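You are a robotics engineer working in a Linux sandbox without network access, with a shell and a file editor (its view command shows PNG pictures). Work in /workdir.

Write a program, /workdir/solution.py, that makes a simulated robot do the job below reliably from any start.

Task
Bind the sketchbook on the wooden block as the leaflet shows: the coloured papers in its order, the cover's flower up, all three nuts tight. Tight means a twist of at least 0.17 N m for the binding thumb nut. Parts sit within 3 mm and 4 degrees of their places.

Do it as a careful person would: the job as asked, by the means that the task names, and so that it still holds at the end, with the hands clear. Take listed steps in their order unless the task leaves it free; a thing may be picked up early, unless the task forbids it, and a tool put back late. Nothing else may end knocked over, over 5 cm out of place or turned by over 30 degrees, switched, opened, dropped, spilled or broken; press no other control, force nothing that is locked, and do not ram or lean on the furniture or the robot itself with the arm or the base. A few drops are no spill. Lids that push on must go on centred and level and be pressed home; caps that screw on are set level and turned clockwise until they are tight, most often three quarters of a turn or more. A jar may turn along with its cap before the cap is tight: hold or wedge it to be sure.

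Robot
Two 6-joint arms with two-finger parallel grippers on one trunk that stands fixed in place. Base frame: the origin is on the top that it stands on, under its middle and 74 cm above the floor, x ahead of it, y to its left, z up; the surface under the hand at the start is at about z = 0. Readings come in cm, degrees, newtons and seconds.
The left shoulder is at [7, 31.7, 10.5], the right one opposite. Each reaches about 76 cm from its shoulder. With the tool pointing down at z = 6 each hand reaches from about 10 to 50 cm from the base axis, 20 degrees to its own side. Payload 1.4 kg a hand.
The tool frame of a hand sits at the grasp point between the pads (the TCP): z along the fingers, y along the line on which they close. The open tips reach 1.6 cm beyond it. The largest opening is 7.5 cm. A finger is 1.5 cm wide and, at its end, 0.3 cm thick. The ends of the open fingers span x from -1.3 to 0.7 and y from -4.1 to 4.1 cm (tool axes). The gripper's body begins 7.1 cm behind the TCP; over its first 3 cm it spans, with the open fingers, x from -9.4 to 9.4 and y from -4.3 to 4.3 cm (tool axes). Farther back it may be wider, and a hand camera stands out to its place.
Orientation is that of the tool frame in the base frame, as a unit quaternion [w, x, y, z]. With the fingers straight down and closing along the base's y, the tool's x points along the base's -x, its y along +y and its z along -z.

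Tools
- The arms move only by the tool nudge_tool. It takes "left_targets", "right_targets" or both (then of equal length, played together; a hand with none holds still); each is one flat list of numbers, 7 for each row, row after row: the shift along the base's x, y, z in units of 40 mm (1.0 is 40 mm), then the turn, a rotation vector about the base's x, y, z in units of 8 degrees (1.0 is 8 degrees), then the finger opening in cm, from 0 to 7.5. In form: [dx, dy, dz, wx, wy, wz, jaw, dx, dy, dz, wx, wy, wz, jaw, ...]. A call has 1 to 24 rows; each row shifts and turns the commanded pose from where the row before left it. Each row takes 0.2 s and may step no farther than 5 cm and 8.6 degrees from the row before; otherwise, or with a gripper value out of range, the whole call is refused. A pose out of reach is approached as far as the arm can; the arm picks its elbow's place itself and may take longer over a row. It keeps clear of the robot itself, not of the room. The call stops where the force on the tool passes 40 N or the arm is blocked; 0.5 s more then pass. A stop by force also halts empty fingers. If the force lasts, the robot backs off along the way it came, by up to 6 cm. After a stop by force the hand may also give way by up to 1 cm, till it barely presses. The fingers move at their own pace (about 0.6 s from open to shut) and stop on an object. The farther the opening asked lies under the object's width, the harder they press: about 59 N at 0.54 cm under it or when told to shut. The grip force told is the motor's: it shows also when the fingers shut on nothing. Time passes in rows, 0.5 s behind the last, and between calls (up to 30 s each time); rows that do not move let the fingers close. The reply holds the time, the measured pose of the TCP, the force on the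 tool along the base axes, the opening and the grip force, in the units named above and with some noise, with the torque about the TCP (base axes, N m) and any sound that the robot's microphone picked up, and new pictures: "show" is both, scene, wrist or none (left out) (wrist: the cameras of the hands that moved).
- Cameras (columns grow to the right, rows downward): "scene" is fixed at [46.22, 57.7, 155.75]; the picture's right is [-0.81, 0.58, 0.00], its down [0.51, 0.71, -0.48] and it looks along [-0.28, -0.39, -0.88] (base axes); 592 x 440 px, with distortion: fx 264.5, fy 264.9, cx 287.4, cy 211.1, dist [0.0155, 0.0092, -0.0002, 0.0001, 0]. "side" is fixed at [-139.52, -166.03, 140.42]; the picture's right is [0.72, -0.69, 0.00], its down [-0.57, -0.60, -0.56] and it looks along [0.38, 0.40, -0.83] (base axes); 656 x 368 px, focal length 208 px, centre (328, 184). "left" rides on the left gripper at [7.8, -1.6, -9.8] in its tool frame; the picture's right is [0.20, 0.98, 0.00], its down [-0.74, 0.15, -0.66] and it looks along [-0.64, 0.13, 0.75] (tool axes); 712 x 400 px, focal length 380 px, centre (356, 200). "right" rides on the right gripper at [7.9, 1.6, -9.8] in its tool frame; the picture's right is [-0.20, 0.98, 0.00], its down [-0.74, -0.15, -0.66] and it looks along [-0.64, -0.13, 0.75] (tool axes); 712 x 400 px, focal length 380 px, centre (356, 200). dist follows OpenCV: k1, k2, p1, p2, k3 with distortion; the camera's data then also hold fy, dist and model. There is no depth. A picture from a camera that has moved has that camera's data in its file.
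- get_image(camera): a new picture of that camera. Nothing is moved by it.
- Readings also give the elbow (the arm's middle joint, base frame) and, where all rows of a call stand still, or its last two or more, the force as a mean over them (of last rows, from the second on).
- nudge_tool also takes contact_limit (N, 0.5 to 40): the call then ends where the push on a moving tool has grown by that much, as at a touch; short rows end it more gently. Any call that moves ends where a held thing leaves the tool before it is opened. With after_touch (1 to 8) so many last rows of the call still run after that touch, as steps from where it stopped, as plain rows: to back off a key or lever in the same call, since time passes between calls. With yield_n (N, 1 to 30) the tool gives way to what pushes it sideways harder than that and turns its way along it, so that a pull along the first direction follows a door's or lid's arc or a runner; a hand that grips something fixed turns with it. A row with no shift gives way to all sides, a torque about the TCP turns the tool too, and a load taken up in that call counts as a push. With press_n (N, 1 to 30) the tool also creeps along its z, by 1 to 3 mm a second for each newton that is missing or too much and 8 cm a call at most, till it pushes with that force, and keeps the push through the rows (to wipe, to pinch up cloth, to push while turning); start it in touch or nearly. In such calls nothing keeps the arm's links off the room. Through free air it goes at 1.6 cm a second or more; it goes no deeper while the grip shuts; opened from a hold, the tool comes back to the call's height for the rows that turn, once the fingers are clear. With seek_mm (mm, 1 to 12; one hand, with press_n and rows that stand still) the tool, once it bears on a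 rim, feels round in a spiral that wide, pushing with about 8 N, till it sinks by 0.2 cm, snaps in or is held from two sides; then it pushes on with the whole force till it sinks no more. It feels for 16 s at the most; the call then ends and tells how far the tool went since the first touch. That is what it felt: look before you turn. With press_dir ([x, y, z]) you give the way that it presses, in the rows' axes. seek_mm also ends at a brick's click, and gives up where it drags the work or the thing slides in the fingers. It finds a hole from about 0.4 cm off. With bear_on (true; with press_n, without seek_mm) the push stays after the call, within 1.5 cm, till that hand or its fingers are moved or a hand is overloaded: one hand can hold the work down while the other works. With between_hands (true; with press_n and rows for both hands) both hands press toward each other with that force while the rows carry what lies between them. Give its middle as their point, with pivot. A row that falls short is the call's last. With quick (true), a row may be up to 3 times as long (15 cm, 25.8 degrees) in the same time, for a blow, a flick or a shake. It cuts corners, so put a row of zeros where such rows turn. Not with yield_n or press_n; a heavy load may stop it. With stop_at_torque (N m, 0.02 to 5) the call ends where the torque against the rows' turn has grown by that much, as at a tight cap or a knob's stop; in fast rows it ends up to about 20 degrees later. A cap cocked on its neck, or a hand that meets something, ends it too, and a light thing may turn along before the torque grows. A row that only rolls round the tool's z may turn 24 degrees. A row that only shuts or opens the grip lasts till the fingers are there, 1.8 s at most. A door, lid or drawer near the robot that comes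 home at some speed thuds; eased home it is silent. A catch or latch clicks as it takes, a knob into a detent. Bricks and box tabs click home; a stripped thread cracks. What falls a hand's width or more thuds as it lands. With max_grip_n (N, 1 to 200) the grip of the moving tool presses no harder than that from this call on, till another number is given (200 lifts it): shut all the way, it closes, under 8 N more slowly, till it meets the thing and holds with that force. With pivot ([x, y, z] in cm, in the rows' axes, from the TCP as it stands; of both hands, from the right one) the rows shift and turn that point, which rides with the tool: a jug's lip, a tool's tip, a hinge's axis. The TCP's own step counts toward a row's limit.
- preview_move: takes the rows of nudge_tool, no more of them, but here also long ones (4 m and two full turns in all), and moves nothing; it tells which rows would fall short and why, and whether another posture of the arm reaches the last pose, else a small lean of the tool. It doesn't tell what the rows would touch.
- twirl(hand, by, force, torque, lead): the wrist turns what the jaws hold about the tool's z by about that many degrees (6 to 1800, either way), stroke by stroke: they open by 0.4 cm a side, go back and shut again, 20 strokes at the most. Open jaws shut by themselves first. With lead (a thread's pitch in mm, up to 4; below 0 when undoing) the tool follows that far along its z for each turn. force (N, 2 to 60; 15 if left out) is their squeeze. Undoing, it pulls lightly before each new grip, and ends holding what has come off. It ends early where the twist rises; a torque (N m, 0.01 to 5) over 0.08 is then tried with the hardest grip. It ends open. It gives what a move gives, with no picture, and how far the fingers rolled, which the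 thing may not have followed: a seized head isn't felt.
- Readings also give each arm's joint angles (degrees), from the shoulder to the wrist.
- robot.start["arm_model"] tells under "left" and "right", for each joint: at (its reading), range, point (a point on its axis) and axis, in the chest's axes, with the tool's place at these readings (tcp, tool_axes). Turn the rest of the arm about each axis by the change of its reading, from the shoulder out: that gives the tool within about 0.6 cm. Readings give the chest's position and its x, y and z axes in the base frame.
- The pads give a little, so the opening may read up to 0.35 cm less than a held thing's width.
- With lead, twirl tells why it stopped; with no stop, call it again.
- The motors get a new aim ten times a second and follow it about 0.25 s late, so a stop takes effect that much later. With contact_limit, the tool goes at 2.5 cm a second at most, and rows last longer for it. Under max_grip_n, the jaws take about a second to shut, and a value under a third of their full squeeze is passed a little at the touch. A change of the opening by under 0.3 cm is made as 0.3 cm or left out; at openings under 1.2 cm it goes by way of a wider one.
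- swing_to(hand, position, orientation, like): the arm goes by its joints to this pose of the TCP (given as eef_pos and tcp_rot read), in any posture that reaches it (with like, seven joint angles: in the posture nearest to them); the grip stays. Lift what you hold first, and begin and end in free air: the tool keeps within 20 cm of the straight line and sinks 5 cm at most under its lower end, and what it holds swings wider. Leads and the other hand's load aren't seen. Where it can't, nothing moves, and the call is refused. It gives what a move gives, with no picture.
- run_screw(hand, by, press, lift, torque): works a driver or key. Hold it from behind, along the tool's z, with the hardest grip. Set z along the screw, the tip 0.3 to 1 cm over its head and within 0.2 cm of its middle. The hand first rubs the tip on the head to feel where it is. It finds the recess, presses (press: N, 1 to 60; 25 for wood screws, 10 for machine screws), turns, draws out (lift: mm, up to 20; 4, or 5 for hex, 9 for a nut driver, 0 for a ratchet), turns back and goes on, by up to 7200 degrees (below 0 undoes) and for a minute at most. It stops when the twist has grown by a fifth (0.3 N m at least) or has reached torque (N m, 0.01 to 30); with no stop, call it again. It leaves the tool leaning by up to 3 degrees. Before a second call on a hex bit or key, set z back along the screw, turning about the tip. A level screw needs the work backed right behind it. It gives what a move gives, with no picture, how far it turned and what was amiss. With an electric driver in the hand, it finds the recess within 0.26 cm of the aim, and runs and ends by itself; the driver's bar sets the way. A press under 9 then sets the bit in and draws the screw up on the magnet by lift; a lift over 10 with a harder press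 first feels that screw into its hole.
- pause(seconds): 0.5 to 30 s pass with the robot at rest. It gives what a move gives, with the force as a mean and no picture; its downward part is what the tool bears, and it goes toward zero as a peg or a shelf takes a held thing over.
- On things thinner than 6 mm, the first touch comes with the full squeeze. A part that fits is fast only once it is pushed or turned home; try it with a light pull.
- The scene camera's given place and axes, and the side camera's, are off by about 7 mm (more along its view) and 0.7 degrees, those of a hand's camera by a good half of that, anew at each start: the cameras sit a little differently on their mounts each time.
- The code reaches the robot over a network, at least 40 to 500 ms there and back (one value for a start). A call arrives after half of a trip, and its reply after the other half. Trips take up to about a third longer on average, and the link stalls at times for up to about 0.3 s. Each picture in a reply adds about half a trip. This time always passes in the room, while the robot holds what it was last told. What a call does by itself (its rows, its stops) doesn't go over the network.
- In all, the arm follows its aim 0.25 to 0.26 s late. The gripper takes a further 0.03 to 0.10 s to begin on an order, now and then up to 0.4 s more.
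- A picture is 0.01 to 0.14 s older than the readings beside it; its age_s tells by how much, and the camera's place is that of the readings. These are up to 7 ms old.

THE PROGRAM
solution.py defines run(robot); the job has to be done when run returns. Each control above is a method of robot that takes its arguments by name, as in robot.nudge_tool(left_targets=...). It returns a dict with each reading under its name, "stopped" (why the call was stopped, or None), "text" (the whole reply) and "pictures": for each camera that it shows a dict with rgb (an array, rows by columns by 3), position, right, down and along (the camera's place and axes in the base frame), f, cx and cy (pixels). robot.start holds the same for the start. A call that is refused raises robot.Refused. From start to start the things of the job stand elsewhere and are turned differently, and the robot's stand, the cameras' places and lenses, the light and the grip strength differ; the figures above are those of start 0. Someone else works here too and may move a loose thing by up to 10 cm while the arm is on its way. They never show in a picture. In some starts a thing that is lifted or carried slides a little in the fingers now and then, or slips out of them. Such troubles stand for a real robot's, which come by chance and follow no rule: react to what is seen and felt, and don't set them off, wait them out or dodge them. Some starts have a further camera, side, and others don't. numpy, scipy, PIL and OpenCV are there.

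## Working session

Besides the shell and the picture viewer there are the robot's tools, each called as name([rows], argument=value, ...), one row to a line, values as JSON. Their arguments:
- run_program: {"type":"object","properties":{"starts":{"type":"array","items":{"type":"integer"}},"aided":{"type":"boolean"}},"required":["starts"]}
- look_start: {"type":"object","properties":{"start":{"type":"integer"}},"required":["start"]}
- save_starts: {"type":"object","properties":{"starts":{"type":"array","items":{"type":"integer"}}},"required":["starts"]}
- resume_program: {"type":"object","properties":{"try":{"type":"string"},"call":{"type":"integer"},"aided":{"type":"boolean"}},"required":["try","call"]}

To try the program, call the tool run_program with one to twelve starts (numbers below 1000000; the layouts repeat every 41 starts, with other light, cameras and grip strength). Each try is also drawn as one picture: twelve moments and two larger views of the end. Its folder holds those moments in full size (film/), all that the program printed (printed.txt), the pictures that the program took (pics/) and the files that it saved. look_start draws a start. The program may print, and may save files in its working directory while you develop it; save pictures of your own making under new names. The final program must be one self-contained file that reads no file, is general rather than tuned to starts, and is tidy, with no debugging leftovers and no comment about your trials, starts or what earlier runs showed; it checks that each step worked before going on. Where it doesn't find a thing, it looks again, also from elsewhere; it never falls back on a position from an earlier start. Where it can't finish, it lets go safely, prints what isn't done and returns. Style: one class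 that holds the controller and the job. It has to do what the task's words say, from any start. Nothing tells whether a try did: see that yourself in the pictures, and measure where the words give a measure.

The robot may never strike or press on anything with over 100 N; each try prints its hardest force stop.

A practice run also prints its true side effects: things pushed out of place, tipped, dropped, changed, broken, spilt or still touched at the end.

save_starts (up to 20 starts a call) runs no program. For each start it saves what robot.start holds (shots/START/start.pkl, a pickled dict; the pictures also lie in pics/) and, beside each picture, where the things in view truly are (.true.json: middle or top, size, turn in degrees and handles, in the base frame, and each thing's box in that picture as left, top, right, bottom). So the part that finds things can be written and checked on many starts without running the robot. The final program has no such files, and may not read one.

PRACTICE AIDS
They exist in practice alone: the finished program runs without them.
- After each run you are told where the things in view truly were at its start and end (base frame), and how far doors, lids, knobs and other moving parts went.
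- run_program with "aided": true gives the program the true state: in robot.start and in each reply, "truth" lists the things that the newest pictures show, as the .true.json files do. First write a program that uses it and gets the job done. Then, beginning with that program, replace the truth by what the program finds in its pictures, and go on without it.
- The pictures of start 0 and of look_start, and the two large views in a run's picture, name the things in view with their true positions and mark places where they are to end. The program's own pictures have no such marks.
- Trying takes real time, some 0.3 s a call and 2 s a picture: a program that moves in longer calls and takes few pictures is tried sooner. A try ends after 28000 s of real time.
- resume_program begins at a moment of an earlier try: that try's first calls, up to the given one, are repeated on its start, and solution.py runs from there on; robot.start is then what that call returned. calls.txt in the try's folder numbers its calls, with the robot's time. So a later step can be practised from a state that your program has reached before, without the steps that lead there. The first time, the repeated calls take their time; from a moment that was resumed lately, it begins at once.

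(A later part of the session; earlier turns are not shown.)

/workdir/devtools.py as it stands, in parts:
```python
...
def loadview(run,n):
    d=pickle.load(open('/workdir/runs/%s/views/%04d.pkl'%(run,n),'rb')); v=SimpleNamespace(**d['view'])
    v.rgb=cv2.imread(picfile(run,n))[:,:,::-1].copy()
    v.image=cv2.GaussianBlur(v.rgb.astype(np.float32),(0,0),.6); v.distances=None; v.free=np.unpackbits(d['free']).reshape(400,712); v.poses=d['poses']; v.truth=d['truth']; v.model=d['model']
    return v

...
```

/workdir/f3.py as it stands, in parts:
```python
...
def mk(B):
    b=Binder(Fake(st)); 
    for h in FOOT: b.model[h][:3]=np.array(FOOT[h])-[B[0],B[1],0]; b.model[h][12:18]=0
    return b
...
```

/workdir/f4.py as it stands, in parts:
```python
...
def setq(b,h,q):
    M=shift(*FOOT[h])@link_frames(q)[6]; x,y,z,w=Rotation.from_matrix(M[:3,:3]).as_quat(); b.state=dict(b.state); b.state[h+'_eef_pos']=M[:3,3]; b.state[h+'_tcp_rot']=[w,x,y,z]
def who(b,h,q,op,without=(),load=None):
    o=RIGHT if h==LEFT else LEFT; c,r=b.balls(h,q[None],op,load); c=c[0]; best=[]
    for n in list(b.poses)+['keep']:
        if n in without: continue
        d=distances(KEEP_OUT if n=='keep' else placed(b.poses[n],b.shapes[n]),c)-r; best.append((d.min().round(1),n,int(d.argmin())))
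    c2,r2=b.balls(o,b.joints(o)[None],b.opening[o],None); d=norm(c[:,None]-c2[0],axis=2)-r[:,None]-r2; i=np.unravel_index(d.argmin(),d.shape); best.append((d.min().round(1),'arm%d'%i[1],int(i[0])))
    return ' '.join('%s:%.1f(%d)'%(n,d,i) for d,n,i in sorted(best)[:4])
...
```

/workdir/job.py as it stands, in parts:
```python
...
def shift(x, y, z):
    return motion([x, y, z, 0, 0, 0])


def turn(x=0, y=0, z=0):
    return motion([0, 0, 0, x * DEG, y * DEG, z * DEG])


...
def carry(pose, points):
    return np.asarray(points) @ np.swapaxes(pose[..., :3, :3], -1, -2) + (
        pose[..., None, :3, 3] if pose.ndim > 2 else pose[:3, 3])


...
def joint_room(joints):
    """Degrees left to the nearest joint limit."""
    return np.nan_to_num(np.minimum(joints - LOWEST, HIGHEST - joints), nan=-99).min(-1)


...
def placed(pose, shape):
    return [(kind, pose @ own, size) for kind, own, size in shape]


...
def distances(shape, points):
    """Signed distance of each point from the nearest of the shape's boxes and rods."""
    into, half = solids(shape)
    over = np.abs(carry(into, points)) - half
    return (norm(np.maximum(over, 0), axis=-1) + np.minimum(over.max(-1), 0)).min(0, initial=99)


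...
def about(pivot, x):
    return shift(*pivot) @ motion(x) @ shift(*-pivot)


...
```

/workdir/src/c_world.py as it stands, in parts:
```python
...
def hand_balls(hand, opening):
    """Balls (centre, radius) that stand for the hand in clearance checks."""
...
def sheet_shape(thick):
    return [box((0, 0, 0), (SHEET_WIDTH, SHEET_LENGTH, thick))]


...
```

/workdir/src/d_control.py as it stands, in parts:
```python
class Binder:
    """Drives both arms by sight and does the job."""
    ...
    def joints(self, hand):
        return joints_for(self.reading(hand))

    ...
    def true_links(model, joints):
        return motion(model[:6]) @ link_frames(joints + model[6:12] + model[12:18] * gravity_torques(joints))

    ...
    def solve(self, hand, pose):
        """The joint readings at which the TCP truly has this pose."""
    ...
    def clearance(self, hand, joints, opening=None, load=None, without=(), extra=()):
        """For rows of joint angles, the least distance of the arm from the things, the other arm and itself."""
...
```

```bash
cd /workdir; ls runs/016_start53/state*; cat > p5.py <<'E'
from f4 import *
import glob
def load(run):
    f=sorted(glob.glob('runs/%s/state_*.pkl'%run),key=lambda s:int(s.split('_')[-1][:-4]))[10]
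    b=Binder.__new__(Binder); b.__dict__.update(pickle.load(open(f,'rb'))); return b
for run in ('016_start53','016_start62','016_start72','016_start74'):
    b=load(run); print(run,list(b.poses),f6(gap(np.eye(4),b.poses['strip'])))
    lies=shift(2.6,0,STACK_TOP+.25)
    for cost,flip,g in LOOSE['strip'].fitting:
        t=b.poses['strip']@turn(z=flip)@g; q=b.solve(LEFT,t); rg=[joint_room(b.solve(LEFT,x@g)) for x in (lies,shift(0,0,3.5)@lies)]
        if joint_room(q)>0 and min(rg)>0: print(' %.2f'%cost,flip,g[:3,3],'room %.0f'%joint_room(q),np.round(rg),who(b,LEFT,q,3.8,['strip']))
E
python3 p5.py | head -40; grep -h "sight.*\(paper\|cover\)" -B1 runs/016_start*/dev.log | grep -A1 "step right.*\[-[345]" | grep sight | awk '{print $3,$4,$5,$6,$8,$9,$10,$11,$12,$13,$14,$15,$16,$17,$18,$19,$20,$21,$22,$23,$24,$25,$26,$27,$28,$29,$30}' | head -70
```

```text
runs/016_start53/state_106.pkl
runs/016_start53/state_153.pkl
runs/016_start53/state_196.pkl
runs/016_start53/state_244.pkl
runs/016_start53/state_284.pkl
runs/016_start53/state_325.pkl
runs/016_start53/state_373.pkl
runs/016_start53/state_39.pkl
runs/016_start53/state_415.pkl
runs/016_start53/state_65.pkl
back cover 0.97 196 [-2.26 -0.13 6.02 | -0.11 -0.11 -0.08] d [-0.24 -0.12 -0.03 | -0.11 -0.11 0.00] truth [-2.2 -0.1 6.1] y90 t180  
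white paper 0.99 199 [-2.25 -0.12 6.57 | -0.07 0.03 -0.09] d [-0.31 -0.09 0.12 | -0.07 0.03 -0.06] truth [-2.2 -0.1 6.5] y-90 t0  
back cover 0.98 197 [-2.27 -0.15 6.07 | -0.12 -0.21 -0.04] d [-0.24 -0.15 0.02 | -0.12 -0.21 0.08] truth [-2.2 -0.1 6.1] y90 t180  
white paper 0.98 197 [-2.26 -0.13 6.55 | -0.06 0.11 -0.08] d [-0.32 -0.02 0.10 | -0.06 0.11 0.12] truth [-2.2 -0.1 6.5] y-90 t0  
yellow paper 1.00 200 [-2.24 -0.12 7.01 | -0.10 0.04 -0.06] d [-0.37 -0.06 0.06 | -0.10 0.04 0.09] truth [-2.2 -0.1 7. ] y90 t180 
pink paper 0.99 197 [-2.22 -0.15 7.52 | -0.17 0.05 -0.05] d [-0.41 -0.06 0.07 | -0.17 0.05 0.09] truth [-2.2 -0.1 7.4] y-90 t0  
blue paper 0.99 198 [-2.24 -0.13 8.04 | -0.15 0.03 -0.05] d [-0.47 -0.01 0.09 | -0.15 0.03 0.04] truth [-2.2 -0.1 7.9] y90 t180  
green paper 0.99 198 [-2.25 -0.12 8.50 | -0.16 0.16 -0.05] d [-0.55 -0.03 0.05 | -0.16 0.16 0.14] truth [-2.2 -0.1 8.4] y-90 t0  
brown paper 0.99 204 [-2.23 -0.15 9.02 | -0.12 -0.01 0.01] d [-0.56 -0.03 0.07 | -0.12 -0.01 0.13] truth [-2.2 -0.1 8.9] y90 t180  
front cover 0.99 205 [-2.26 -0.12 9.36 | -0.10 -0.04 -0.04] d [-0.65 0.02 0.01 | -0.10 -0.04 0.00] truth [-2.2 -0.1 9.3] y-90 t0  
back cover 0.98 187 [-2.18 -0.15 6.50 | -0.05 3.93 0.68] d [-0.16 -0.10 0.45 | -0.05 3.93 0.73] truth [-2.1 -0.2 6.5] y91 t175  
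white paper 0.99 191 [-2.13 -0.21 6.86 | -0.17 2.86 0.56] d [-0.20 -0.16 0.41 | -0.16 2.86 1.07] truth [-2.2 -0.2 6.8] y-90 t3  
yellow paper 0.99 188 [-2.11 -0.28 7.43 | -0.29 3.34 0.53] d [-0.45 -0.24 0.48 | -0.28 3.34 0.85] truth [-2.1 -0.2 7.3] y91 t176  
pink paper 0.99 184 [-2.10 -0.27 7.91 | -0.20 3.41 0.82] d [-0.41 -0.14 0.46 | -0.21 3.41 0.58] truth [-2.1 -0.2 7.8] y-89 t4  
blue paper 1.00 190 [-2.12 -0.20 8.40 | -0.21 3.56 0.73] d [-0.45 -0.21 0.45 | -0.21 3.56 0.73] truth [-2.1 -0.2 8.4] y91 t176  
green paper 0.74 146 [-1.67 -0.23 8.73 | 0.02 1.70 0.49] d [-0.35 -0.17 0.28 | 0.03 1.70 0.85] truth [-2.1 -0.2 8.6] y-89 t2  
brown paper 0.64 137 [-1.51 -0.15 8.94 | -0.10 -0.34 0.23] d [-0.42 -0.04 -0.01 | -0.10 -0.35 -0.15] truth [-2.1 -0.2 8.9] y90 t180  
back cover 1.00 202 [-2.25 -0.11 6.04 | -0.08 -0.13 -0.11] d [-0.19 -0.12 -0.01 | -0.08 -0.13 0.13] truth [-2.2 -0.1 6.1] y90 t180  
white paper 0.99 201 [-2.22 -0.11 6.58 | -0.11 0.02 -0.06] d [-0.29 -0.07 0.13 | -0.11 0.02 0.31] truth [-2.2 -0.1 6.5] y-90 t0  
yellow paper 0.99 199 [-2.22 -0.16 7.03 | -0.09 0.15 -0.00] d [-0.37 -0.09 0.08 | -0.09 0.15 0.09] truth [-2.2 -0.1 7. ] y90 t180 
pink paper 1.00 201 [-2.24 -0.15 7.53 | -0.14 0.10 -0.03] d [-0.44 -0.05 0.08 | -0.14 0.10 0.12] truth [-2.2 -0.1 7.4] y-90 t0  
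back cover 1.00 203 [-2.26 -0.10 6.00 | -0.09 -0.22 -0.03] d [-0.24 -0.09 -0.05 | -0.10 -0.22 0.05] truth [-2.2 -0.1 6.1] y90 t180  
white paper 0.99 199 [-2.25 -0.13 6.58 | -0.13 -0.06 -0.08] d [-0.32 -0.10 0.13 | -0.13 -0.06 0.02] truth [-2.2 -0.1 6.5] y-90 t0  
yellow paper 0.99 198 [-2.25 -0.12 7.04 | -0.23 0.14 -0.05] d [-0.38 -0.10 0.09 | -0.23 0.14 0.06] truth [-2.2 -0.1 7. ] y90 t180 
pink paper 1.00 200 [-2.23 -0.09 7.55 | -0.16 0.24 -0.05] d [-0.41 0.00 0.10 | -0.16 0.24 0.12] truth [-2.2 -0.1 7.4] y-90 t0  
blue paper 1.00 202 [-2.25 -0.11 8.04 | -0.22 -0.09 -0.03] d [-0.47 -0.03 0.09 | -0.22 -0.09 0.22] truth [-2.2 -0.1 7.9] y90 t180  
green paper 1.00 202 [-2.24 -0.12 8.51 | -0.21 0.25 -0.07] d [-0.51 -0.03 0.06 | -0.21 0.25 0.14] truth [-2.2 -0.1 8.4] y-90 t0  
brown paper 0.98 204 [-2.27 -0.14 9.01 | -0.06 -0.00 -0.09] d [-0.57 -0.03 0.06 | -0.06 -0.00 0.11] truth [-2.2 -0.1 8.9] y90 t180  
front cover 0.99 206 [-2.25 -0.18 9.37 | -0.20 0.09 -0.16] d [-0.59 -0.07 0.02 | -0.20 0.09 -0.06] truth [-2.2 -0.1 9.3] y-90 t0  
back cover 0.99 202 [-2.27 -0.14 6.01 | -0.11 -0.11 -0.20] d [-0.25 -0.10 -0.04 | -0.11 -0.11 -0.17] truth [-2.2 -0.1 6.1] y90 t180  
white paper 0.99 201 [-2.24 -0.15 6.57 | -0.11 -0.02 -0.11] d [-0.29 -0.09 0.12 | -0.11 -0.02 0.02] truth [-2.2 -0.1 6.5] y-90 t0  
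yellow paper 0.99 201 [-2.25 -0.14 7.03 | -0.13 0.01 -0.04] d [-0.37 -0.03 0.08 | -0.13 0.01 0.12] truth [-2.2 -0.1 7. ] y90 t180 
pink paper 1.00 204 [-2.22 -0.15 7.54 | -0.14 0.20 -0.12] d [-0.39 -0.06 0.09 | -0.14 0.20 0.03] truth [-2.2 -0.1 7.4] y-90 t0  
blue paper 1.00 203 [-2.21 -0.15 8.03 | -0.17 -0.05 -0.08] d [-0.44 -0.05 0.08 | -0.17 -0.05 0.12] truth [-2.2 -0.1 7.9] y90 t180  
green paper 0.98 202 [-2.21 -0.17 8.49 | -0.16 0.14 0.09] d [-0.48 -0.08 0.04 | -0.16 0.14 0.07] truth [-2.2 -0.2 8.4] y-90 t0  
brown paper 0.98 202 [-2.24 -0.15 8.98 | -0.05 -0.06 -0.03] d [-0.55 -0.00 0.03 | -0.05 -0.06 0.05] truth [-2.2 -0.1 8.9] y90 t180  
front cover 0.98 205 [-2.24 -0.15 9.38 | -0.17 0.04 -0.05] d [-0.57 -0.02 0.03 | -0.17 0.04 0.04] truth [-2.2 -0.1 9.3] y-90 t0  
back cover 1.00 198 [-2.24 -0.14 6.07 | -0.11 0.03 -0.04] d [-0.14 -0.11 0.02 | -0.11 0.03 -0.08] truth [-2.2 -0.1 6.1] y90 t180  
white paper 0.99 197 [-2.22 -0.12 6.55 | -0.06 0.14 -0.01] d [-0.20 -0.05 0.10 | -0.06 0.14 0.38] truth [-2.2 -0.1 6.5] y-90 t0  
yellow paper 0.99 198 [-2.22 -0.20 7.01 | -0.10 0.01 -0.11] d [-0.16 -0.16 0.06 | -0.10 0.01 -0.02] truth [-2.2 -0.1 7. ] y90 t180 
pink paper 0.99 199 [-2.22 -0.16 7.53 | -0.13 -0.01 -0.02] d [-0.05 -0.12 0.08 | -0.13 -0.01 0.07] truth [-2.2 -0.1 7.4] y-90 t0  
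blue paper 1.00 199 [-2.22 -0.16 8.03 | -0.20 -0.02 -0.03] d [-0.08 -0.14 0.08 | -0.20 -0.02 -0.11] truth [-2.2 -0.1 7.9] y90 t180  
green paper 0.99 198 [-2.24 -0.10 8.50 | -0.16 0.04 0.08] d [-0.08 -0.07 0.05 | -0.16 0.04 -0.00] truth [-2.2 -0.1 8.4] y-90 t0  
brown paper 0.97 198 [-2.24 -0.10 9.00 | -0.12 0.01 0.03] d [-0.06 -0.08 0.05 | -0.12 0.01 0.03] truth [-2.2 -0.1 8.9] y90 t180  
front cover 0.98 202 [-2.23 -0.12 9.39 | -0.16 -0.08 -0.05] d [0.07 -0.06 0.04 | -0.16 -0.08 0.15] truth [-2.2 -0.1 9.3] y-90 t0  Traceback (most recent call last):
  File "/workdir/p5.py", line 7, in <module>
    b=load(run); print(run,list(b.poses),f6(gap(np.eye(4),b.poses['strip'])))
  File "/workdir/p5.py", line 4, in load
    f=sorted(glob.glob('runs/%s/state_*.pkl'%run),key=lambda s:int(s.split('_')[-1][:-4]))[10]
      ~~~~~~~~~~~~~~~~~~~~~~~~~~~~~~~~~~~~~~~~~~~~~~~~~~~~~~~~~~~~~~~~~~~~~~~~~~~~~~~~~~~~^^^^
IndexError: list index out of range
```

```bash
cd /workdir; sed -n '/^11[3-9]/,/^126/p' runs/016_start54/dev.log | cut -c1-190 | head -24; python3 - <<'E'
from devtools import *
ims=[loadview('016_start54',n).rgb[:,:,::-1] for n in (121,124,138,175)]
cv2.imwrite('m.png',np.vstack([np.hstack(ims[:2]),np.hstack(ims[2:])]))
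E
sed -i 's/\[10\]$/[9 if "53" in run else 10]/' p5.py; python3 p5.py | head -40
```

```text
113 sight back cover 0.93 176 at [-2.09 -0.08 11.34 | 0.56 1.69 -0.24] d [-0.01 -0.02 -0.01 | 0.41 -0.02 -0.12] truth [-2.1 -0.2 11.3] y90 t178
114  line right [-7.   -4.57 10.37] err [-0.01 -0.03 0.27 | 0.04 0.10 -0.30] F[0. 0. 0.] T[-0.09  0.03  0.  ] w0.20 room 24
115 sight back cover 0.94 176 at [-2.22 -0.03 10.43 | 0.38 1.85 -0.14] d [-0.17 0.05 0.03 | 0.33 -0.12 0.21] truth [-2.2 -0.1 10.4] y90 t178
116  line right [-6.84 -4.61  9.47] err [-0.01 -0.02 0.00 | 0.28 0.14 -0.02] F[-1. -3.  1.] T[0.02 0.05 0.  ] w0.20 room 24
117 sight back cover 0.96 178 at [-2.14 0.01 9.30 | 0.07 1.78 0.10] d [-0.08 0.07 0.06 | -0.21 -0.23 0.18] truth [-2.1  0.   9.3] y90 t178
118  line right [-6.76 -4.67  8.5 ] err [0.03 -0.00 -0.26 | -0.65 0.01 0.17] F[-1. -2.  0.] T[-0.07  0.   -0.02] w0.20 room 24
119 sight back cover 0.97 179 at [-2.10 -0.04 7.93 | -0.57 1.98 0.02] d [-0.07 -0.02 -0.07 | 0.08 0.10 -0.08] truth [-2.1 -0.1  7.9] y90 t178
120  line right [-6.67 -4.66  7.66] err [-0.08 0.08 0.02 | -0.21 0.06 0.08] F[-2. -3.  2.] T[-0.09  0.04 -0.02] w0.20 room 24
121 sight back cover 0.99 182 at [-2.08 0.04 7.40 | -0.26 1.94 0.02] d [0.03 -0.01 -0.01 | -0.05 0.01 -0.00] truth [-2.   0.   7.4] y90 t178
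122  jaws right 1.0 F[ 0. -2.  1.] T[-0.02  0.02  0.  ] w1.01 g 0.3
123  step right [-5.09 -2.08 0.17 | 0.00 0.00 0.00] went [-2.83 -1.27 -0.18 | -0.26 0.16 -0.40] F[ 2.  3. -2.] T[ 0.   -0.01 -0.12] w1.01
124 sight back cover 0.98 187 at [-2.18 -0.15 6.50 | -0.05 3.93 0.68] d [-0.16 -0.10 0.45 | -0.05 3.93 0.73] truth [-2.1 -0.2  6.5] y91 t175
124  route right 1 vias to [ 25. -25. 120.  15.   0.  90.] 0.1s
125 MARK back cover t 229.3
126  jaws left 2.6 F[1. 0. 0.] T[ 0.02 -0.01 -0.01] w2.62 g 0.0
016_start53 ['board', 'block', 'strip', 'nut 1', 'nut 2', 'nut 3', 'bar', 'stack'] [-15.50 -27.00 2.15 | 0.00 0.00 0.00]
 1.00 0 [ 0.   -1.58  1.43] room 18 [9. 0.] keep:-4.1(0) board:0.2(37) arm22:3.8(16) nut 1:4.6(0)
 1.90 0 [ 0.   -1.58  1.53] room 17 [8. 0.] keep:-4.1(0) board:0.2(37) arm22:3.8(16) nut 1:4.6(0)
 0.50 180 [-0.    0.75  1.35] room 46 [9. 1.] keep:-4.1(0) board:0.5(37) nut 1:4.6(0) stack:10.9(22)
 1.40 180 [-0.    0.75  1.45] room 46 [9. 0.] keep:-4.1(0) board:0.6(37) nut 1:4.6(0) stack:10.9(22)
016_start62 ['board', 'block', 'nut 1', 'nut 2', 'nut 3', 'bar', 'stack', 'strip'] [2.55 -0.11 9.78 | -0.08 -0.03 -0.07]
 1.00 0 [0.   1.58 1.43] room 9 [9. 0.] keep:-4.6(0) stack:0.0(38) bar:1.5(39) nut 1:1.6(0)
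 1.90 0 [0.   1.58 1.53] room 9 [9. 0.] keep:-4.6(0) stack:0.1(38) bar:1.6(39) nut 1:1.6(0)
 0.50 0 [-0.    1.3   1.45] room 11 [11.  3.] keep:-4.6(0) stack:0.1(38) bar:1.5(39) nut 1:1.6(0)
 1.40 0 [-0.    1.3   1.55] room 11 [11.  2.] keep:-4.6(0) stack:0.2(38) bar:1.5(39) nut 1:1.6(0)
 0.00 0 [-0.    1.02  1.43] room 13 [13.  4.] keep:-4.6(0) stack:0.1(40) bar:1.5(39) nut 1:1.6(0)
 0.90 0 [-0.    1.02  1.53] room 12 [12.  4.] keep:-4.6(0) stack:0.2(40) bar:1.5(39) nut 1:1.6(0)
 0.50 0 [-0.    0.75  1.35] room 13 [13.  5.] keep:-4.6(0) stack:-0.0(40) bar:1.5(39) nut 1:1.6(0)
 1.40 0 [-0.    0.75  1.45] room 13 [13.  5.] keep:-4.6(0) stack:0.1(40) bar:1.5(39) nut 1:1.6(0)
 1.00 0 [ 0.   -1.58  1.43] room 13 [13.  5.] keep:-4.6(0) stack:0.0(37) bar:1.5(40) nut 1:1.6(0)
 1.90 0 [ 0.   -1.58  1.53] room 13 [13.  5.] keep:-4.6(0) stack:0.1(37) bar:1.6(40) nut 1:1.6(0)
 0.50 0 [-0.   -1.3   1.45] room 12 [12.  4.] keep:-4.6(0) stack:0.1(39) bar:1.5(40) nut 1:1.6(0)
 1.40 0 [-0.   -1.3   1.55] room 12 [12.  4.] keep:-4.6(0) stack:0.2(39) bar:1.5(40) nut 1:1.6(0)
 0.00 0 [-0.   -1.02  1.43] room 11 [11.  2.] keep:-4.6(0) stack:0.1(39) bar:1.5(40) nut 1:1.6(0)
 0.90 0 [-0.   -1.02  1.53] room 11 [11.  2.] keep:-4.6(0) stack:0.2(39) bar:1.5(40) nut 1:1.6(0)
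 1.00 180 [0.   1.58 1.43] room 13 [9. 0.] keep:-4.6(0) stack:0.0(37) bar:1.5(40) nut 1:1.6(0)
 1.90 180 [0.   1.58 1.53] room 13 [9. 0.] keep:-4.6(0) stack:0.1(37) bar:1.6(40) nut 1:1.6(0)
 0.50 180 [-0.    1.3   1.45] room 12 [11.  3.] keep:-4.6(0) stack:0.1(39) bar:1.5(40) nut 1:1.6(0)
 1.40 180 [-0.    1.3   1.55] room 12 [11.  2.] keep:-4.6(0) stack:0.2(39) bar:1.5(40) nut 1:1.6(0)
 0.00 180 [-0.    1.02  1.43] room 11 [13.  4.] keep:-4.6(0) stack:0.1(39) bar:1.5(40) nut 1:1.6(0)
 0.90 180 [-0.    1.02  1.53] room 11 [12.  4.] keep:-4.6(0) stack:0.2(39) bar:1.5(40) nut 1:1.6(0)
 0.50 180 [-0.    0.75  1.35] room 8 [13.  5.] keep:-4.6(0) stack:-0.0(39) bar:1.5(40) nut 1:1.6(0)
 1.40 180 [-0.    0.75  1.45] room 8 [13.  5.] keep:-4.6(0) stack:0.1(39) bar:1.5(40) nut 1:1.6(0)
 1.00 180 [ 0.   -1.58  1.43] room 9 [13.  5.] keep:-4.6(0) stack:0.0(38) bar:1.5(39) nut 1:1.6(0)
 1.90 180 [ 0.   -1.58  1.53] room 9 [13.  5.] keep:-4.6(0) stack:0.1(38) bar:1.6(39) nut 1:1.6(0)
 0.50 180 [-0.   -1.3   1.45] room 11 [12.  4.] keep:-4.6(0) stack:0.1(38) bar:1.5(39) nut 1:1.6(0)
 1.40 180 [-0.   -1.3   1.55] room 11 [12.  4.] keep:-4.6(0) stack:0.2(38) bar:1.5(39) nut 1:1.6(0)
 0.00 180 [-0.   -1.02  1.43] room 13 [11.  2.] keep:-4.6(0) stack:0.1(40) bar:1.5(39) nut 1:1.6(0)
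 0.90 180 [-0.   -1.02  1.53] room 12 [11.  2.] keep:-4.6(0) stack:0.2(40) bar:1.5(39) nut 1:1.6(0)
016_start72 ['board', 'block', 'nut 1', 'nut 2', 'nut 3', 'bar', 'stack', 'strip'] [2.55 -0.09 9.77 | 0.06 -0.03 -0.13]
 0.50 0 [-0.    1.3   1.45] room 10 [10.  2.] keep:-4.4(0) stack:0.1(40) bar:1.5(39) block:3.7(40)
 1.40 0 [-0.    1.3   1.55] room 10 [10.  2.] keep:-4.4(0) stack:0.2(40) bar:1.5(39) block:3.8(40)
 0.00 0 [-0.    1.02  1.43] room 12 [12.  3.] keep:-4.4(0) stack:0.0(40) bar:1.5(39) block:3.6(40)
 0.90 0 [-0.    1.02  1.53] room 12 [12.  3.] keep:-4.4(0) stack:0.1(40) bar:1.5(39) block:3.7(40)
 0.50 0 [-0.    0.75  1.35] room 13 [13.  4.] keep:-4.4(0) stack:-0.0(40) bar:1.5(39) block:3.6(40)
```

View /workdir/m.png

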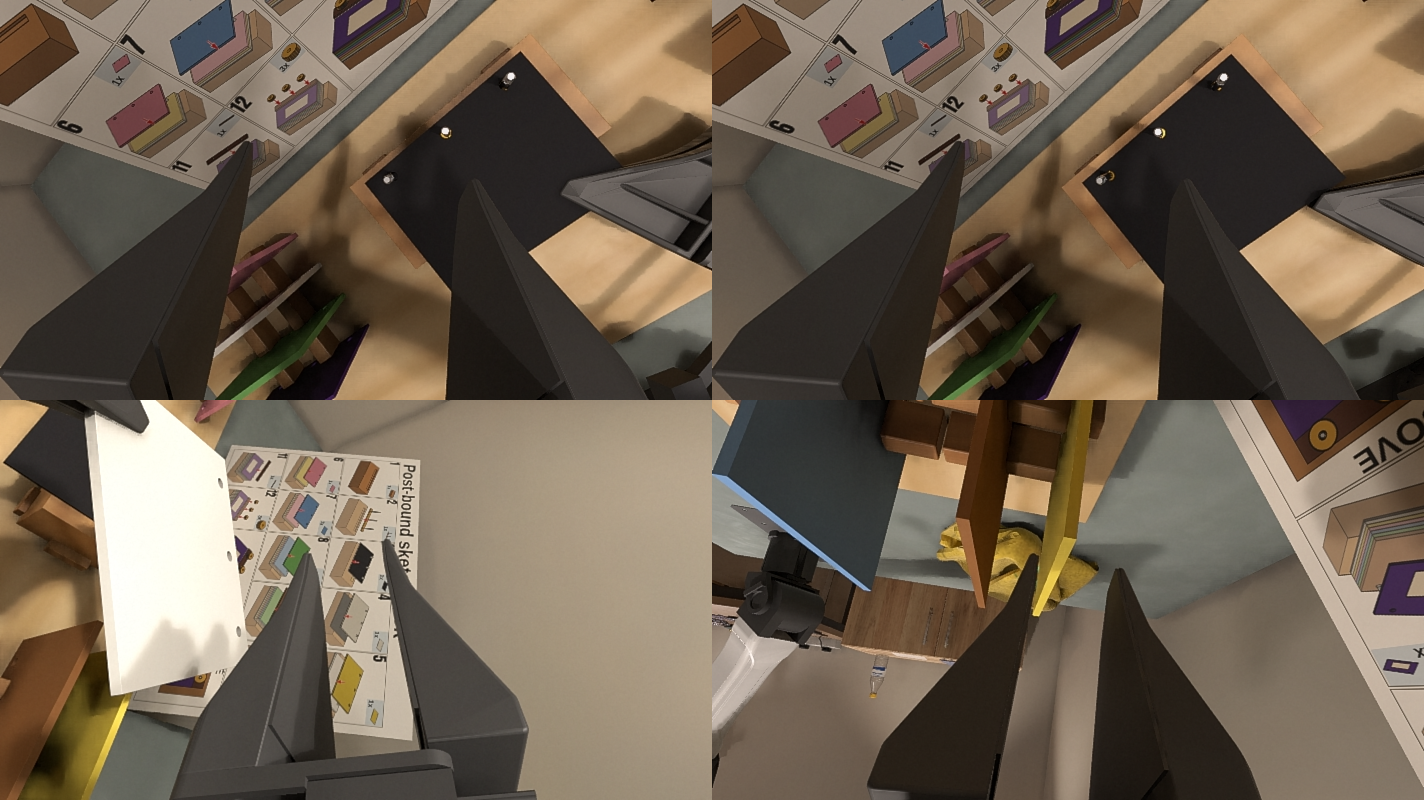

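```bash
cd /workdir; grep -h "step right \[-[345]" runs/016_start{53,54,56,62,72,74}/dev.log | awk '{print $4,$5,$12,$13}' | tr '\n' ';'; echo; python3 - <<'E'
import re
s=open('f4.py').read()
s=s.replace("d=distances(KEEP_OUT if n=='keep' else placed(b.poses[n],b.shapes[n]),c)-r;","d=distances(KEEP_OUT if n=='keep' else placed(b.poses[n],b.shapes[n]),c)-r; d[:3]=99;")
open('f4.py','w').write(s)
E
cat > p6.py <<'E'
from f4 import *
for B in ((41,34),(36,34),(41,39),(36,39)):
    b=mk(B); b.poses['bar']=SEAT; setq(b,LEFT,b.solve(LEFT,WATCH@inverse(MOUNT[LEFT]))); print(B,b.joints(LEFT).round())
    M=shift(2.6,0,7.2)@turn(y=2)@shift(-4.8,0,0)@RIGHT_GRASP
    for d in ((0,0),(-2.8,-1.3),(-5.1,-2.1),(-3.3,-3.3),(-4,-4),(-3,-5),(-2,-5.5)):
        q=b.solve(RIGHT,shift(*d,0)@M); print('  ',d,q.round(),who(b,RIGHT,q,1.2))
    q=np.array([76,38,74,2,-50,105.]); print('  survey',who(b,RIGHT,q,7.5),b.true_links(b.model[RIGHT],q)[6][:3,3])
E
python3 p6.py
```

```text
[-5.12 -2.01 [-5.04 -1.97;[-5.11 -2.02 [-4.98 -1.98;[-5.11 -2.03 [-5.01 -1.99;[-5.11 -2.04 [-5.02 -2.01;[-5.12 -2.00 [-4.96 -2.03;[-5.11 -2.01 [-5.01 -1.92;[-5.07 -2.07 [-5.11 -1.98;[-5.07 -2.04 [-5.02 -1.91;[-5.09 -2.08 [-2.83 -1.27;[-5.13 -1.98 [-2.80 -1.31;[-5.10 -2.06 [-3.10 -1.59;[-4.97 -2.34 [-1.96 -1.05;[-5.10 -2.06 [-2.99 -1.46;[-5.12 -1.98 [-3.20 -1.42;[-5.05 -2.11 [-3.88 -1.96;[-5.13 -1.98 [-5.10 -1.91;[-5.11 -2.02 [-5.04 -1.88;[-5.11 -2.04 [-4.89 -1.90;[-5.12 -2.00 [-4.97 -1.89;[-5.09 -2.07 [-5.19 -1.99;[-5.11 -2.03 [-5.00 -1.95;[-5.10 -2.06 [-4.91 -2.07;[-5.10 -2.04 [-4.97 -1.94;[-5.11 -2.03 [-5.09 -1.94;[-5.12 -2.01 [-5.01 -2.00;[-5.07 -2.06 [-5.02 -1.99;[-5.06 -2.05 [-5.12 -2.02;[-5.10 -2.04 [-5.10 -2.04;[-5.10 -2.06 [-5.04 -2.00;[-5.11 -2.04 [-5.07 -1.81;[-5.11 -2.04 [-5.11 -1.87;[-5.11 -2.04 [-5.07 -1.88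;[-5.09 -2.07 [-5.09 -1.99;[-5.09 -2.03 [-5.10 -1.81;[-5.06 -2.04 [-5.09 -1.97;[-5.10 -2.05 [-5.03 -1.94;[-5.12 -2.01 [-4.92 -2.03;[-5.10 -2.04 [-4.99 -2.04;[-5.09 -2.08 [-5.00 -2.07;[-5.10 -2.06 [-5.01 -2.06;[-5.09 -2.07 [-5.04 -2.00;[-5.07 -2.06 [-5.06 -2.05;[-5.06 -2.05 [-5.10 -2.08;
(41, 34) [  28.   -0.   88.   66.  -25. -101.]
   (0, 0) [ 74.  58.  86. -50. -52.  93.] block:1.3(37) board:2.3(23) keep:3.2(23) strip:3.9(23)
   (-2.8, -1.3) [ 77.  55.  93. -54. -55.  93.] board:2.3(23) strip:2.5(23) keep:3.2(23) block:3.9(37)
   (-5.1, -2.1) [ 79.  53.  97. -56. -57.  94.] arm2:1.8(22) strip:2.0(23) board:2.3(23) keep:3.2(23)
   (-3.3, -3.3) [ 77.  51. 100. -58. -55.  93.] strip:1.1(23) board:2.3(23) keep:3.2(23) arm2:3.6(22)
   (-4, -4) [ 77.  50. 102. -59. -55.  93.] strip:0.9(23) board:2.3(23) arm2:3.0(22) keep:3.2(23)
   (-3, -5) [ 76.  49. 105. -61. -54.  93.] strip:0.8(23) board:2.3(23) keep:3.2(23) arm2:4.1(22)
   (-2, -5.5) [ 75.  49. 105. -61. -53.  93.] strip:0.8(23) board:2.3(23) blue paper:3.2(92) keep:3.2(23)
  survey arm7:4.7(22) keep:6.2(3) blue paper:7.0(103) back cover:10.4(103) [-9.99 -5.11 20.05]
(36, 34) [ 34.  -9.  95.  70. -27. -96.]
   (0, 0) [ 80.  56.  90. -52. -58.  94.] block:1.3(37) arm2:2.3(22) board:2.3(23) keep:3.2(23)
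   (-2.8, -1.3) [ 83.  53.  96. -55. -61.  94.] arm2:-0.8(22) board:2.3(23) strip:2.5(23) keep:3.2(23)
   (-5.1, -2.1) [ 85.  51.  99. -57. -63.  94.] arm2:-3.1(22) strip:2.0(23) board:2.3(23) keep:3.2(23)
   (-3.3, -3.3) [ 83.  50. 103. -59. -61.  94.] arm2:-1.4(22) strip:1.1(23) board:2.3(23) keep:3.2(23)
   (-4, -4) [ 84.  49. 105. -60. -62.  94.] arm2:-2.0(22) strip:0.9(23) board:2.3(23) keep:3.2(23)
   (-3, -5) [ 82.  48. 108. -62. -60.  94.] arm2:-0.8(22) strip:0.8(23) board:2.3(23) keep:3.2(23)
   (-2, -5.5) [ 81.  47. 109. -62. -59.  94.] arm2:0.3(22) strip:0.8(23) board:2.3(23) blue paper:3.2(92)
  survey arm52:4.5(40) blue paper:4.5(103) keep:6.2(3) back cover:6.4(103) [-4.99 -5.11 20.05]
(41, 39) [ 36.   7.  80.  71. -28. -93.]
   (0, 0) [ 75.  68.  65. -39. -53.  93.] block:1.3(37) board:2.3(23) keep:3.2(23) strip:3.9(23)
   (-2.8, -1.3) [ 78.  63.  74. -44. -56.  93.] board:2.3(23) strip:2.5(23) keep:3.2(23) arm2:3.5(36)
   (-5.1, -2.1) [ 80.  61.  79. -46. -58.  94.] strip:2.0(23) arm2:2.1(36) board:2.3(23) keep:3.2(23)
   (-3.3, -3.3) [ 78.  59.  82. -48. -56.  94.] strip:1.1(23) board:2.3(23) keep:3.2(23) arm2:4.2(36)
   (-4, -4) [ 79.  58.  86. -50. -57.  94.] strip:0.9(23) board:2.3(23) keep:3.2(23) arm2:3.5(22)
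   (-3, -5) [ 77.  57.  88. -52. -55.  93.] strip:0.8(23) board:2.3(23) keep:3.2(23) block:4.1(37)
   (-2, -5.5) [ 76.  56.  89. -52. -54.  93.] strip:0.8(23) board:2.3(23) blue paper:3.2(92) keep:3.2(23)
  survey arm7:3.5(22) blue paper:5.8(79) keep:6.2(3) back cover:9.1(69) [ -9.99 -10.11  20.05]
(36, 39) [ 42.  -1.  88.  74. -31. -87.]
   (0, 0) [ 81.  65.  70. -41. -58.  94.] arm2:1.0(36) block:1.3(37) board:2.3(23) keep:3.2(23)
   (-2.8, -1.3) [ 83.  62.  77. -45. -61.  94.] arm2:-0.5(36) board:2.3(23) strip:2.5(23) keep:3.2(23)
   (-5.1, -2.1) [ 86.  60.  81. -47. -64.  94.] arm2:-1.2(36) strip:2.0(23) board:2.3(23) keep:3.2(23)
   (-3.3, -3.3) [ 84.  58.  85. -49. -62.  94.] arm3:-0.1(22) strip:1.1(23) board:2.3(23) keep:3.2(23)
   (-4, -4) [ 84.  56.  88. -51. -62.  94.] arm3:-1.0(22) strip:0.9(23) board:2.3(23) keep:3.2(23)
   (-3, -5) [ 83.  55.  91. -53. -61.  94.] arm2:-0.6(22) strip:0.8(23) board:2.3(23) keep:3.2(23)
   (-2, -5.5) [ 82.  54.  93. -54. -60.  94.] arm2:0.2(22) strip:0.8(23) board:2.3(23) blue paper:3.2(92)
  survey blue paper:3.2(91) arm7:5.1(22) back cover:5.1(79) keep:6.2(3) [ -4.99 -10.11  20.05]
```

```bash
cd /workdir; cat > p7.py <<'E'
from f4 import *
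bs=[]
for B in ((41,34),(36,34),(41,39),(36,39)):
    b=mk(B); b.poses['bar']=SEAT; setq(b,LEFT,b.solve(LEFT,WATCH@inverse(MOUNT[LEFT]))); bs.append(b)
S=shift(2.6,0,7.2)@turn(y=2)@shift(-4.8,0,0); M=S@RIGHT_GRASP; res=[]
HB=hand_balls(RIGHT,1.2)
for dx in np.arange(-4.5,0,.5):
  for dy in np.arange(-6,-1,.5):
    for yaw in (0,5,10,15,20):
        T=shift(dx,dy,0)@about(M[:3,3],[0,0,0,0,0,yaw*DEG])@M
        P=carry(inverse(S)@T,HB[:,:3]); P[:,2]=0
        out=(distances(sheet_shape(.5),P)-HB[:,3]).min()
        if .7<out<1.3:
            q=[b.solve(RIGHT,T) for b in bs]
            res.append((min(b.clearance(RIGHT,x[None],1.2)[0] for b,x in zip(bs,q)),dx,dy,yaw,out,min(map(joint_room,q)),who(bs[1],RIGHT,q[1],1.2),who(bs[3],RIGHT,q[3],1.2)))
for r in sorted(res)[::-1][:14]: print('%.1f %.1f %.1f %d out %.1f room %.0f  %s || %s'%r)
E
python3 p7.py
```

```text
1.2 -0.5 -5.0 0 out 1.0 room 24  strip:1.2(23) arm2:1.6(22) block:1.8(37) blue paper:2.0(104) || strip:1.2(23) arm2:1.8(22) block:1.8(37) blue paper:2.0(104)
1.2 -0.5 -5.0 5 out 0.9 room 25  blue paper:1.2(104) strip:1.5(26) arm2:1.7(22) block:1.8(37) || blue paper:1.2(104) arm2:1.3(22) strip:1.5(26) block:1.8(37)
1.0 -1.0 -5.0 0 out 1.0 room 24  strip:1.0(23) arm2:1.2(22) block:2.2(37) board:2.3(23) || strip:1.0(23) arm2:1.3(22) block:2.2(37) board:2.3(23)
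0.8 -1.0 -5.0 5 out 0.9 room 24  arm2:1.3(22) strip:1.3(26) blue paper:1.7(104) block:2.2(37) || arm2:0.8(22) strip:1.3(26) blue paper:1.7(104) block:2.2(37)
0.7 -1.5 -5.0 0 out 1.0 room 24  arm2:0.7(22) strip:0.9(23) board:2.3(23) block:2.7(37) || arm2:0.8(22) strip:0.9(23) board:2.3(23) block:2.7(37)
0.5 -1.0 -5.0 10 out 0.8 room 23  blue paper:0.8(104) strip:1.4(26) board:1.5(23) arm2:1.6(22) || arm2:0.5(22) blue paper:0.8(104) strip:1.4(26) board:1.5(23)
0.5 -1.0 -5.5 10 out 1.3 room 22  blue paper:0.8(104) board:1.3(23) strip:1.3(26) arm2:1.8(22) || arm2:0.5(22) blue paper:0.8(104) board:1.3(23) strip:1.3(26)
0.3 -0.5 -5.5 10 out 1.3 room 22  blue paper:0.3(104) board:0.9(23) strip:1.6(26) block:1.9(37) || blue paper:0.3(104) board:0.9(23) arm2:1.0(22) strip:1.6(26)
0.3 -0.5 -5.0 10 out 0.8 room 23  blue paper:0.3(104) board:1.1(23) block:1.7(37) strip:1.7(26) || blue paper:0.3(104) arm2:1.0(22) board:1.1(23) block:1.7(37)
0.3 -1.5 -5.0 5 out 0.9 room 24  arm2:0.8(22) strip:1.2(23) blue paper:2.2(104) board:2.3(23) || arm2:0.3(22) strip:1.2(23) blue paper:2.2(104) board:2.3(23)
0.2 -2.0 -5.0 0 out 1.0 room 24  arm2:0.2(22) strip:0.8(23) board:2.3(23) block:3.2(37) || arm2:0.4(22) strip:0.8(23) board:2.3(23) block:3.2(37)
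0.0 -1.5 -5.5 15 out 1.2 room 20  blue paper:0.5(104) board:0.8(23) strip:1.5(26) arm2:2.0(22) || arm2:0.0(22) blue paper:0.5(104) board:0.8(23) strip:1.5(26)
0.0 -1.5 -5.0 10 out 0.8 room 22  arm2:1.1(22) strip:1.2(26) blue paper:1.3(104) board:1.9(23) || arm2:0.0(22) strip:1.2(26) blue paper:1.3(104) board:1.9(23)
0.0 -1.5 -5.5 10 out 1.3 room 22  strip:1.1(26) blue paper:1.3(104) arm2:1.4(22) board:1.8(23) || arm2:0.0(22) strip:1.1(26) blue paper:1.3(104) board:1.8(23)
```

```bash
cd /workdir; cat > p7.py <<'E'
from f4 import *
bs=[]
for B in ((41,34),(36,34),(41,39),(36,39)):
    b=mk(B); b.poses['bar']=SEAT; del b.poses['back cover']; setq(b,LEFT,b.solve(LEFT,WATCH@inverse(MOUNT[LEFT]))); bs.append(b)
S=shift(2.6,0,7.2)@turn(y=2)@shift(-4.8,0,0); res=[]
HB=hand_balls(RIGHT,1.2)
for gx,gy,a in itertools.product((-5,-5.4),(-4.5,-5.2,-5.8,-6.3),(18,22,26,30,34)):
    g=shift(gx,gy,0)@turn(z=a)@ALONG_SHEET; M=S@g
    for dr in (30,40,50,60):
        u=-np.array([np.cos(dr*DEG),np.sin(dr*DEG),0])
        for L in np.arange(2,6,.1):
            T=shift(*u*L)@M; P=carry(inverse(S)@T,HB[:,:3]); P[:,2]=0
            if (distances(sheet_shape(.5),P)-HB[:,3]).min()>.6: break
        tip=carry(M,[0,0,1.]); cross=tip[1]+(2.7-tip[0])*np.tan(dr*DEG)
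        q=[np.array([b.solve(RIGHT,X) for X in (M,T)]) for b in bs]
        res.append((min(b.clearance(RIGHT,x,1.2).min() for b,x in zip(bs,q)),gx,gy,a,dr,L,cross,min(joint_room(x).min() for x in q),who(bs[1],RIGHT,q[1][1],1.2),who(bs[3],RIGHT,q[3][1],1.2)))
for r in sorted([r for r in res if r[6]<4.5])[::-1][:16]: print('%.1f g %.1f %.1f %d dir %d L %.1f cross %.1f room %.0f  %s || %s'%r)
E
python3 p7.py
```

```text
-0.7 g -5.0 -6.3 18 dir 40 L 3.7 cross 1.5 room 22  arm2:-0.7(22) strip:1.0(23) board:2.3(23) keep:3.2(23) || arm3:0.5(22) strip:1.0(23) board:2.3(23) keep:3.2(23)
-0.7 g -5.0 -6.3 26 dir 40 L 3.6 cross 1.7 room 24  arm2:-0.7(22) strip:0.8(23) board:2.3(23) keep:3.2(23) || arm2:-0.5(22) strip:0.8(23) board:2.3(23) keep:3.2(23)
-0.8 g -5.0 -5.8 18 dir 40 L 3.8 cross 2.0 room 22  arm2:-0.8(22) strip:1.1(23) board:2.3(23) keep:3.2(23) || arm2:0.2(36) strip:1.1(23) board:2.3(23) keep:3.2(23)
-0.8 g -5.4 -5.8 18 dir 40 L 3.3 cross 2.3 room 22  arm2:-0.8(22) strip:1.3(23) board:2.4(23) keep:3.3(23) || arm2:-0.1(36) strip:1.3(23) board:2.4(23) keep:3.3(23)
-0.8 g -5.4 -6.3 18 dir 40 L 3.3 cross 1.8 room 22  arm2:-0.8(22) strip:1.1(23) board:2.4(23) keep:3.3(23) || arm2:0.3(36) strip:1.1(23) board:2.4(23) keep:3.3(23)
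-0.8 g -5.0 -6.3 18 dir 30 L 3.4 cross -0.8 room 22  arm2:-0.8(22) strip:1.3(23) board:2.3(23) keep:3.2(23) || arm2:-0.0(36) strip:1.3(23) board:2.3(23) keep:3.2(23)
-0.8 g -5.0 -6.3 22 dir 40 L 3.7 cross 1.6 room 24  arm2:-0.8(22) strip:0.9(23) board:2.3(23) keep:3.2(23) || arm2:-0.1(22) strip:0.9(23) board:2.3(23) keep:3.2(23)
-0.8 g -5.4 -6.3 26 dir 40 L 3.1 cross 2.0 room 24  arm2:-0.8(22) strip:0.9(23) board:2.3(23) keep:3.2(23) || arm2:-0.4(22) strip:0.9(23) board:2.3(23) keep:3.2(23)
-0.8 g -5.4 -6.3 18 dir 30 L 3.0 cross -0.6 room 22  arm2:-0.8(22) strip:1.4(23) board:2.4(23) keep:3.3(23) || arm2:-0.2(36) strip:1.4(23) board:2.4(23) keep:3.3(23)
-0.9 g -5.0 -6.3 30 dir 40 L 3.5 cross 1.8 room 24  arm2:-0.5(22) strip:0.9(23) board:2.3(23) blue paper:2.8(104) || arm2:-0.9(22) strip:0.9(23) board:2.3(23) blue paper:2.8(104)
-0.9 g -5.4 -6.3 30 dir 40 L 3.1 cross 2.1 room 25  arm2:-0.7(22) strip:0.9(23) board:2.3(23) blue paper:3.0(104) || arm2:-0.9(22) strip:0.9(23) board:2.3(23) blue paper:3.0(104)
-0.9 g -5.4 -6.3 22 dir 40 L 3.2 cross 1.9 room 24  arm2:-0.9(22) strip:0.9(23) board:2.3(23) keep:3.2(23) || arm2:0.0(22) strip:0.9(23) board:2.3(23) keep:3.2(23)
-0.9 g -5.0 -5.8 22 dir 40 L 3.7 cross 2.1 room 24  arm2:-0.9(22) strip:1.0(23) board:2.3(23) keep:3.2(23) || arm3:0.1(22) strip:1.0(23) board:2.3(23) keep:3.2(23)
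-0.9 g -5.0 -5.2 18 dir 40 L 4.0 cross 2.6 room 22  arm2:-0.9(22) strip:1.4(23) board:2.3(23) keep:3.2(23) || arm2:-0.3(36) strip:1.4(23) board:2.3(23) keep:3.2(23)
-0.9 g -5.0 -5.8 26 dir 40 L 3.7 cross 2.2 room 24  arm2:-0.9(22) strip:0.9(23) board:2.3(23) keep:3.2(23) || arm2:-0.4(22) strip:0.9(23) board:2.3(23) keep:3.2(23)
-1.0 g -5.0 -5.8 30 dir 40 L 3.8 cross 2.3 room 25  arm2:-0.8(22) strip:0.8(23) board:2.3(23) blue paper:3.1(104) || arm2:-1.0(22) strip:0.8(23) board:2.3(23) blue paper:3.1(104)
```

```bash
cd /workdir; cat > p7.py <<'E'
from f4 import *
S=shift(2.6,0,7.2)@turn(y=2)@shift(-4.8,0,0)
HB=hand_balls(RIGHT,1.2)
for gx,gy,a in ((-5,-4.5,22),(-5.2,-5.5,22)):
  for B in ((41,34),(36,34),(41,39),(36,39)):
    b=mk(B); b.poses['bar']=SEAT; del b.poses['back cover']; setq(b,LEFT,b.solve(LEFT,WATCH@inverse(MOUNT[LEFT]))); res=[]
    g=shift(gx,gy,0)@turn(z=a)@ALONG_SHEET; M=S@g; tip=carry(M,[0,0,1.6])
    for dr,yaw in itertools.product((22,35,48),(-24,-16,-8,0,8,16)):
        u=-np.array([np.cos(dr*DEG),np.sin(dr*DEG),0])
        for L in np.arange(2,6,.1):
            T=shift(*u*L)@about(tip,[0,0,0,0,0,yaw*DEG])@M; P=carry(inverse(S)@T,HB[:,:3]); P[:,2]=0
            if (distances(sheet_shape(.5),P)-HB[:,3]).min()>.7: break
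        q=np.array([b.solve(RIGHT,shift(*u*L*t)@about(tip,[0,0,0,0,0,t*yaw*DEG])@M) for t in (.5,1)])
        res.append((b.clearance(RIGHT,q,1.2).min(),dr,yaw,L,joint_room(q).min(),who(b,RIGHT,q[1],1.2)))
    print(gx,gy,B)
    for r in sorted(res)[::-1][:3]: print('   %.1f dir %d yaw %d L %.1f room %.0f  %s'%r)
E
python3 p7.py
```

```text
-5 -4.5 (41, 34)
   2.3 dir 22 yaw 0 L 3.6 room 25  board:2.3(23) strip:2.4(23) keep:3.2(23) arm2:3.6(22)
   1.8 dir 22 yaw 16 L 3.8 room 26  strip:1.8(23) board:2.3(23) blue paper:2.8(104) keep:3.2(23)
   1.8 dir 35 yaw -8 L 4.0 room 23  board:2.3(23) strip:2.5(23) keep:3.2(23) arm2:4.4(22)
-5 -4.5 (36, 34)
   0.0 dir 48 yaw 16 L 4.8 room 22  arm2:0.0(22) strip:1.3(26) blue paper:1.8(104) board:2.3(23)
   -0.8 dir 35 yaw 16 L 4.3 room 24  arm2:-0.8(22) strip:1.5(23) blue paper:2.3(104) board:2.3(23)
   -0.9 dir 48 yaw -8 L 4.6 room 18  arm2:-0.6(22) strip:1.7(23) board:2.3(23) keep:3.2(23)
-5 -4.5 (41, 39)
   2.3 dir 22 yaw 0 L 3.6 room 24  board:2.3(23) strip:2.4(23) arm2:3.1(36) keep:3.2(23)
   1.8 dir 22 yaw 16 L 3.8 room 25  strip:1.8(23) board:2.3(23) blue paper:2.8(104) keep:3.2(23)
   1.8 dir 22 yaw 8 L 3.7 room 25  strip:1.8(23) board:2.3(23) keep:3.2(23) arm2:4.0(22)
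-5 -4.5 (36, 39)
   -0.2 dir 48 yaw 0 L 4.7 room 24  arm3:-0.0(22) strip:1.1(23) board:2.3(23) keep:3.2(23)
   nan dir 48 yaw -24 L 4.7 room -99  board:nan(3) block:nan(3) strip:nan(3) blue paper:nan(3)
   -0.3 dir 35 yaw 0 L 4.1 room 24  arm2:-0.0(36) strip:1.7(23) board:2.3(23) keep:3.2(23)
-5.2 -5.5 (41, 34)
   1.9 dir 35 yaw -8 L 3.7 room 23  strip:1.9(23) board:2.3(23) keep:3.2(23) arm2:4.3(22)
   1.8 dir 22 yaw -8 L 3.3 room 23  board:2.3(23) strip:2.6(23) keep:3.2(23) arm2:4.4(22)
   1.7 dir 22 yaw 0 L 3.4 room 25  strip:1.7(23) board:2.3(23) keep:3.2(23) arm2:3.5(22)
-5.2 -5.5 (36, 34)
   0.3 dir 48 yaw 16 L 3.9 room 22  arm2:0.6(22) strip:1.3(26) blue paper:1.4(104) board:2.0(23)
   -0.3 dir 35 yaw 16 L 4.0 room 22  arm2:-0.3(22) strip:1.4(23) blue paper:2.1(104) board:2.3(23)
   -0.5 dir 48 yaw 8 L 4.0 room 24  arm2:-0.5(22) strip:0.9(23) board:2.3(23) blue paper:2.9(104)
-5.2 -5.5 (41, 39)
   1.7 dir 22 yaw 0 L 3.4 room 24  strip:1.7(23) board:2.3(23) keep:3.2(23) arm2:3.6(36)
   1.7 dir 35 yaw -8 L 3.7 room 22  arm2:1.8(36) strip:1.9(23) board:2.3(23) keep:3.2(23)
   1.5 dir 22 yaw 16 L 3.6 room 25  strip:1.5(23) board:2.3(23) blue paper:2.4(104) arm2:3.2(22)
-5.2 -5.5 (36, 39)
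   -0.1 dir 48 yaw 0 L 4.1 room 24  arm2:-0.1(22) strip:0.9(23) board:2.3(23) keep:3.2(23)
   nan dir 48 yaw -24 L 4.3 room -99  board:nan(3) block:nan(3) strip:nan(3) blue paper:nan(3)
   -0.3 dir 35 yaw 0 L 3.8 room 24  arm3:-0.0(22) strip:1.2(23) board:2.3(23) keep:3.2(23)
```

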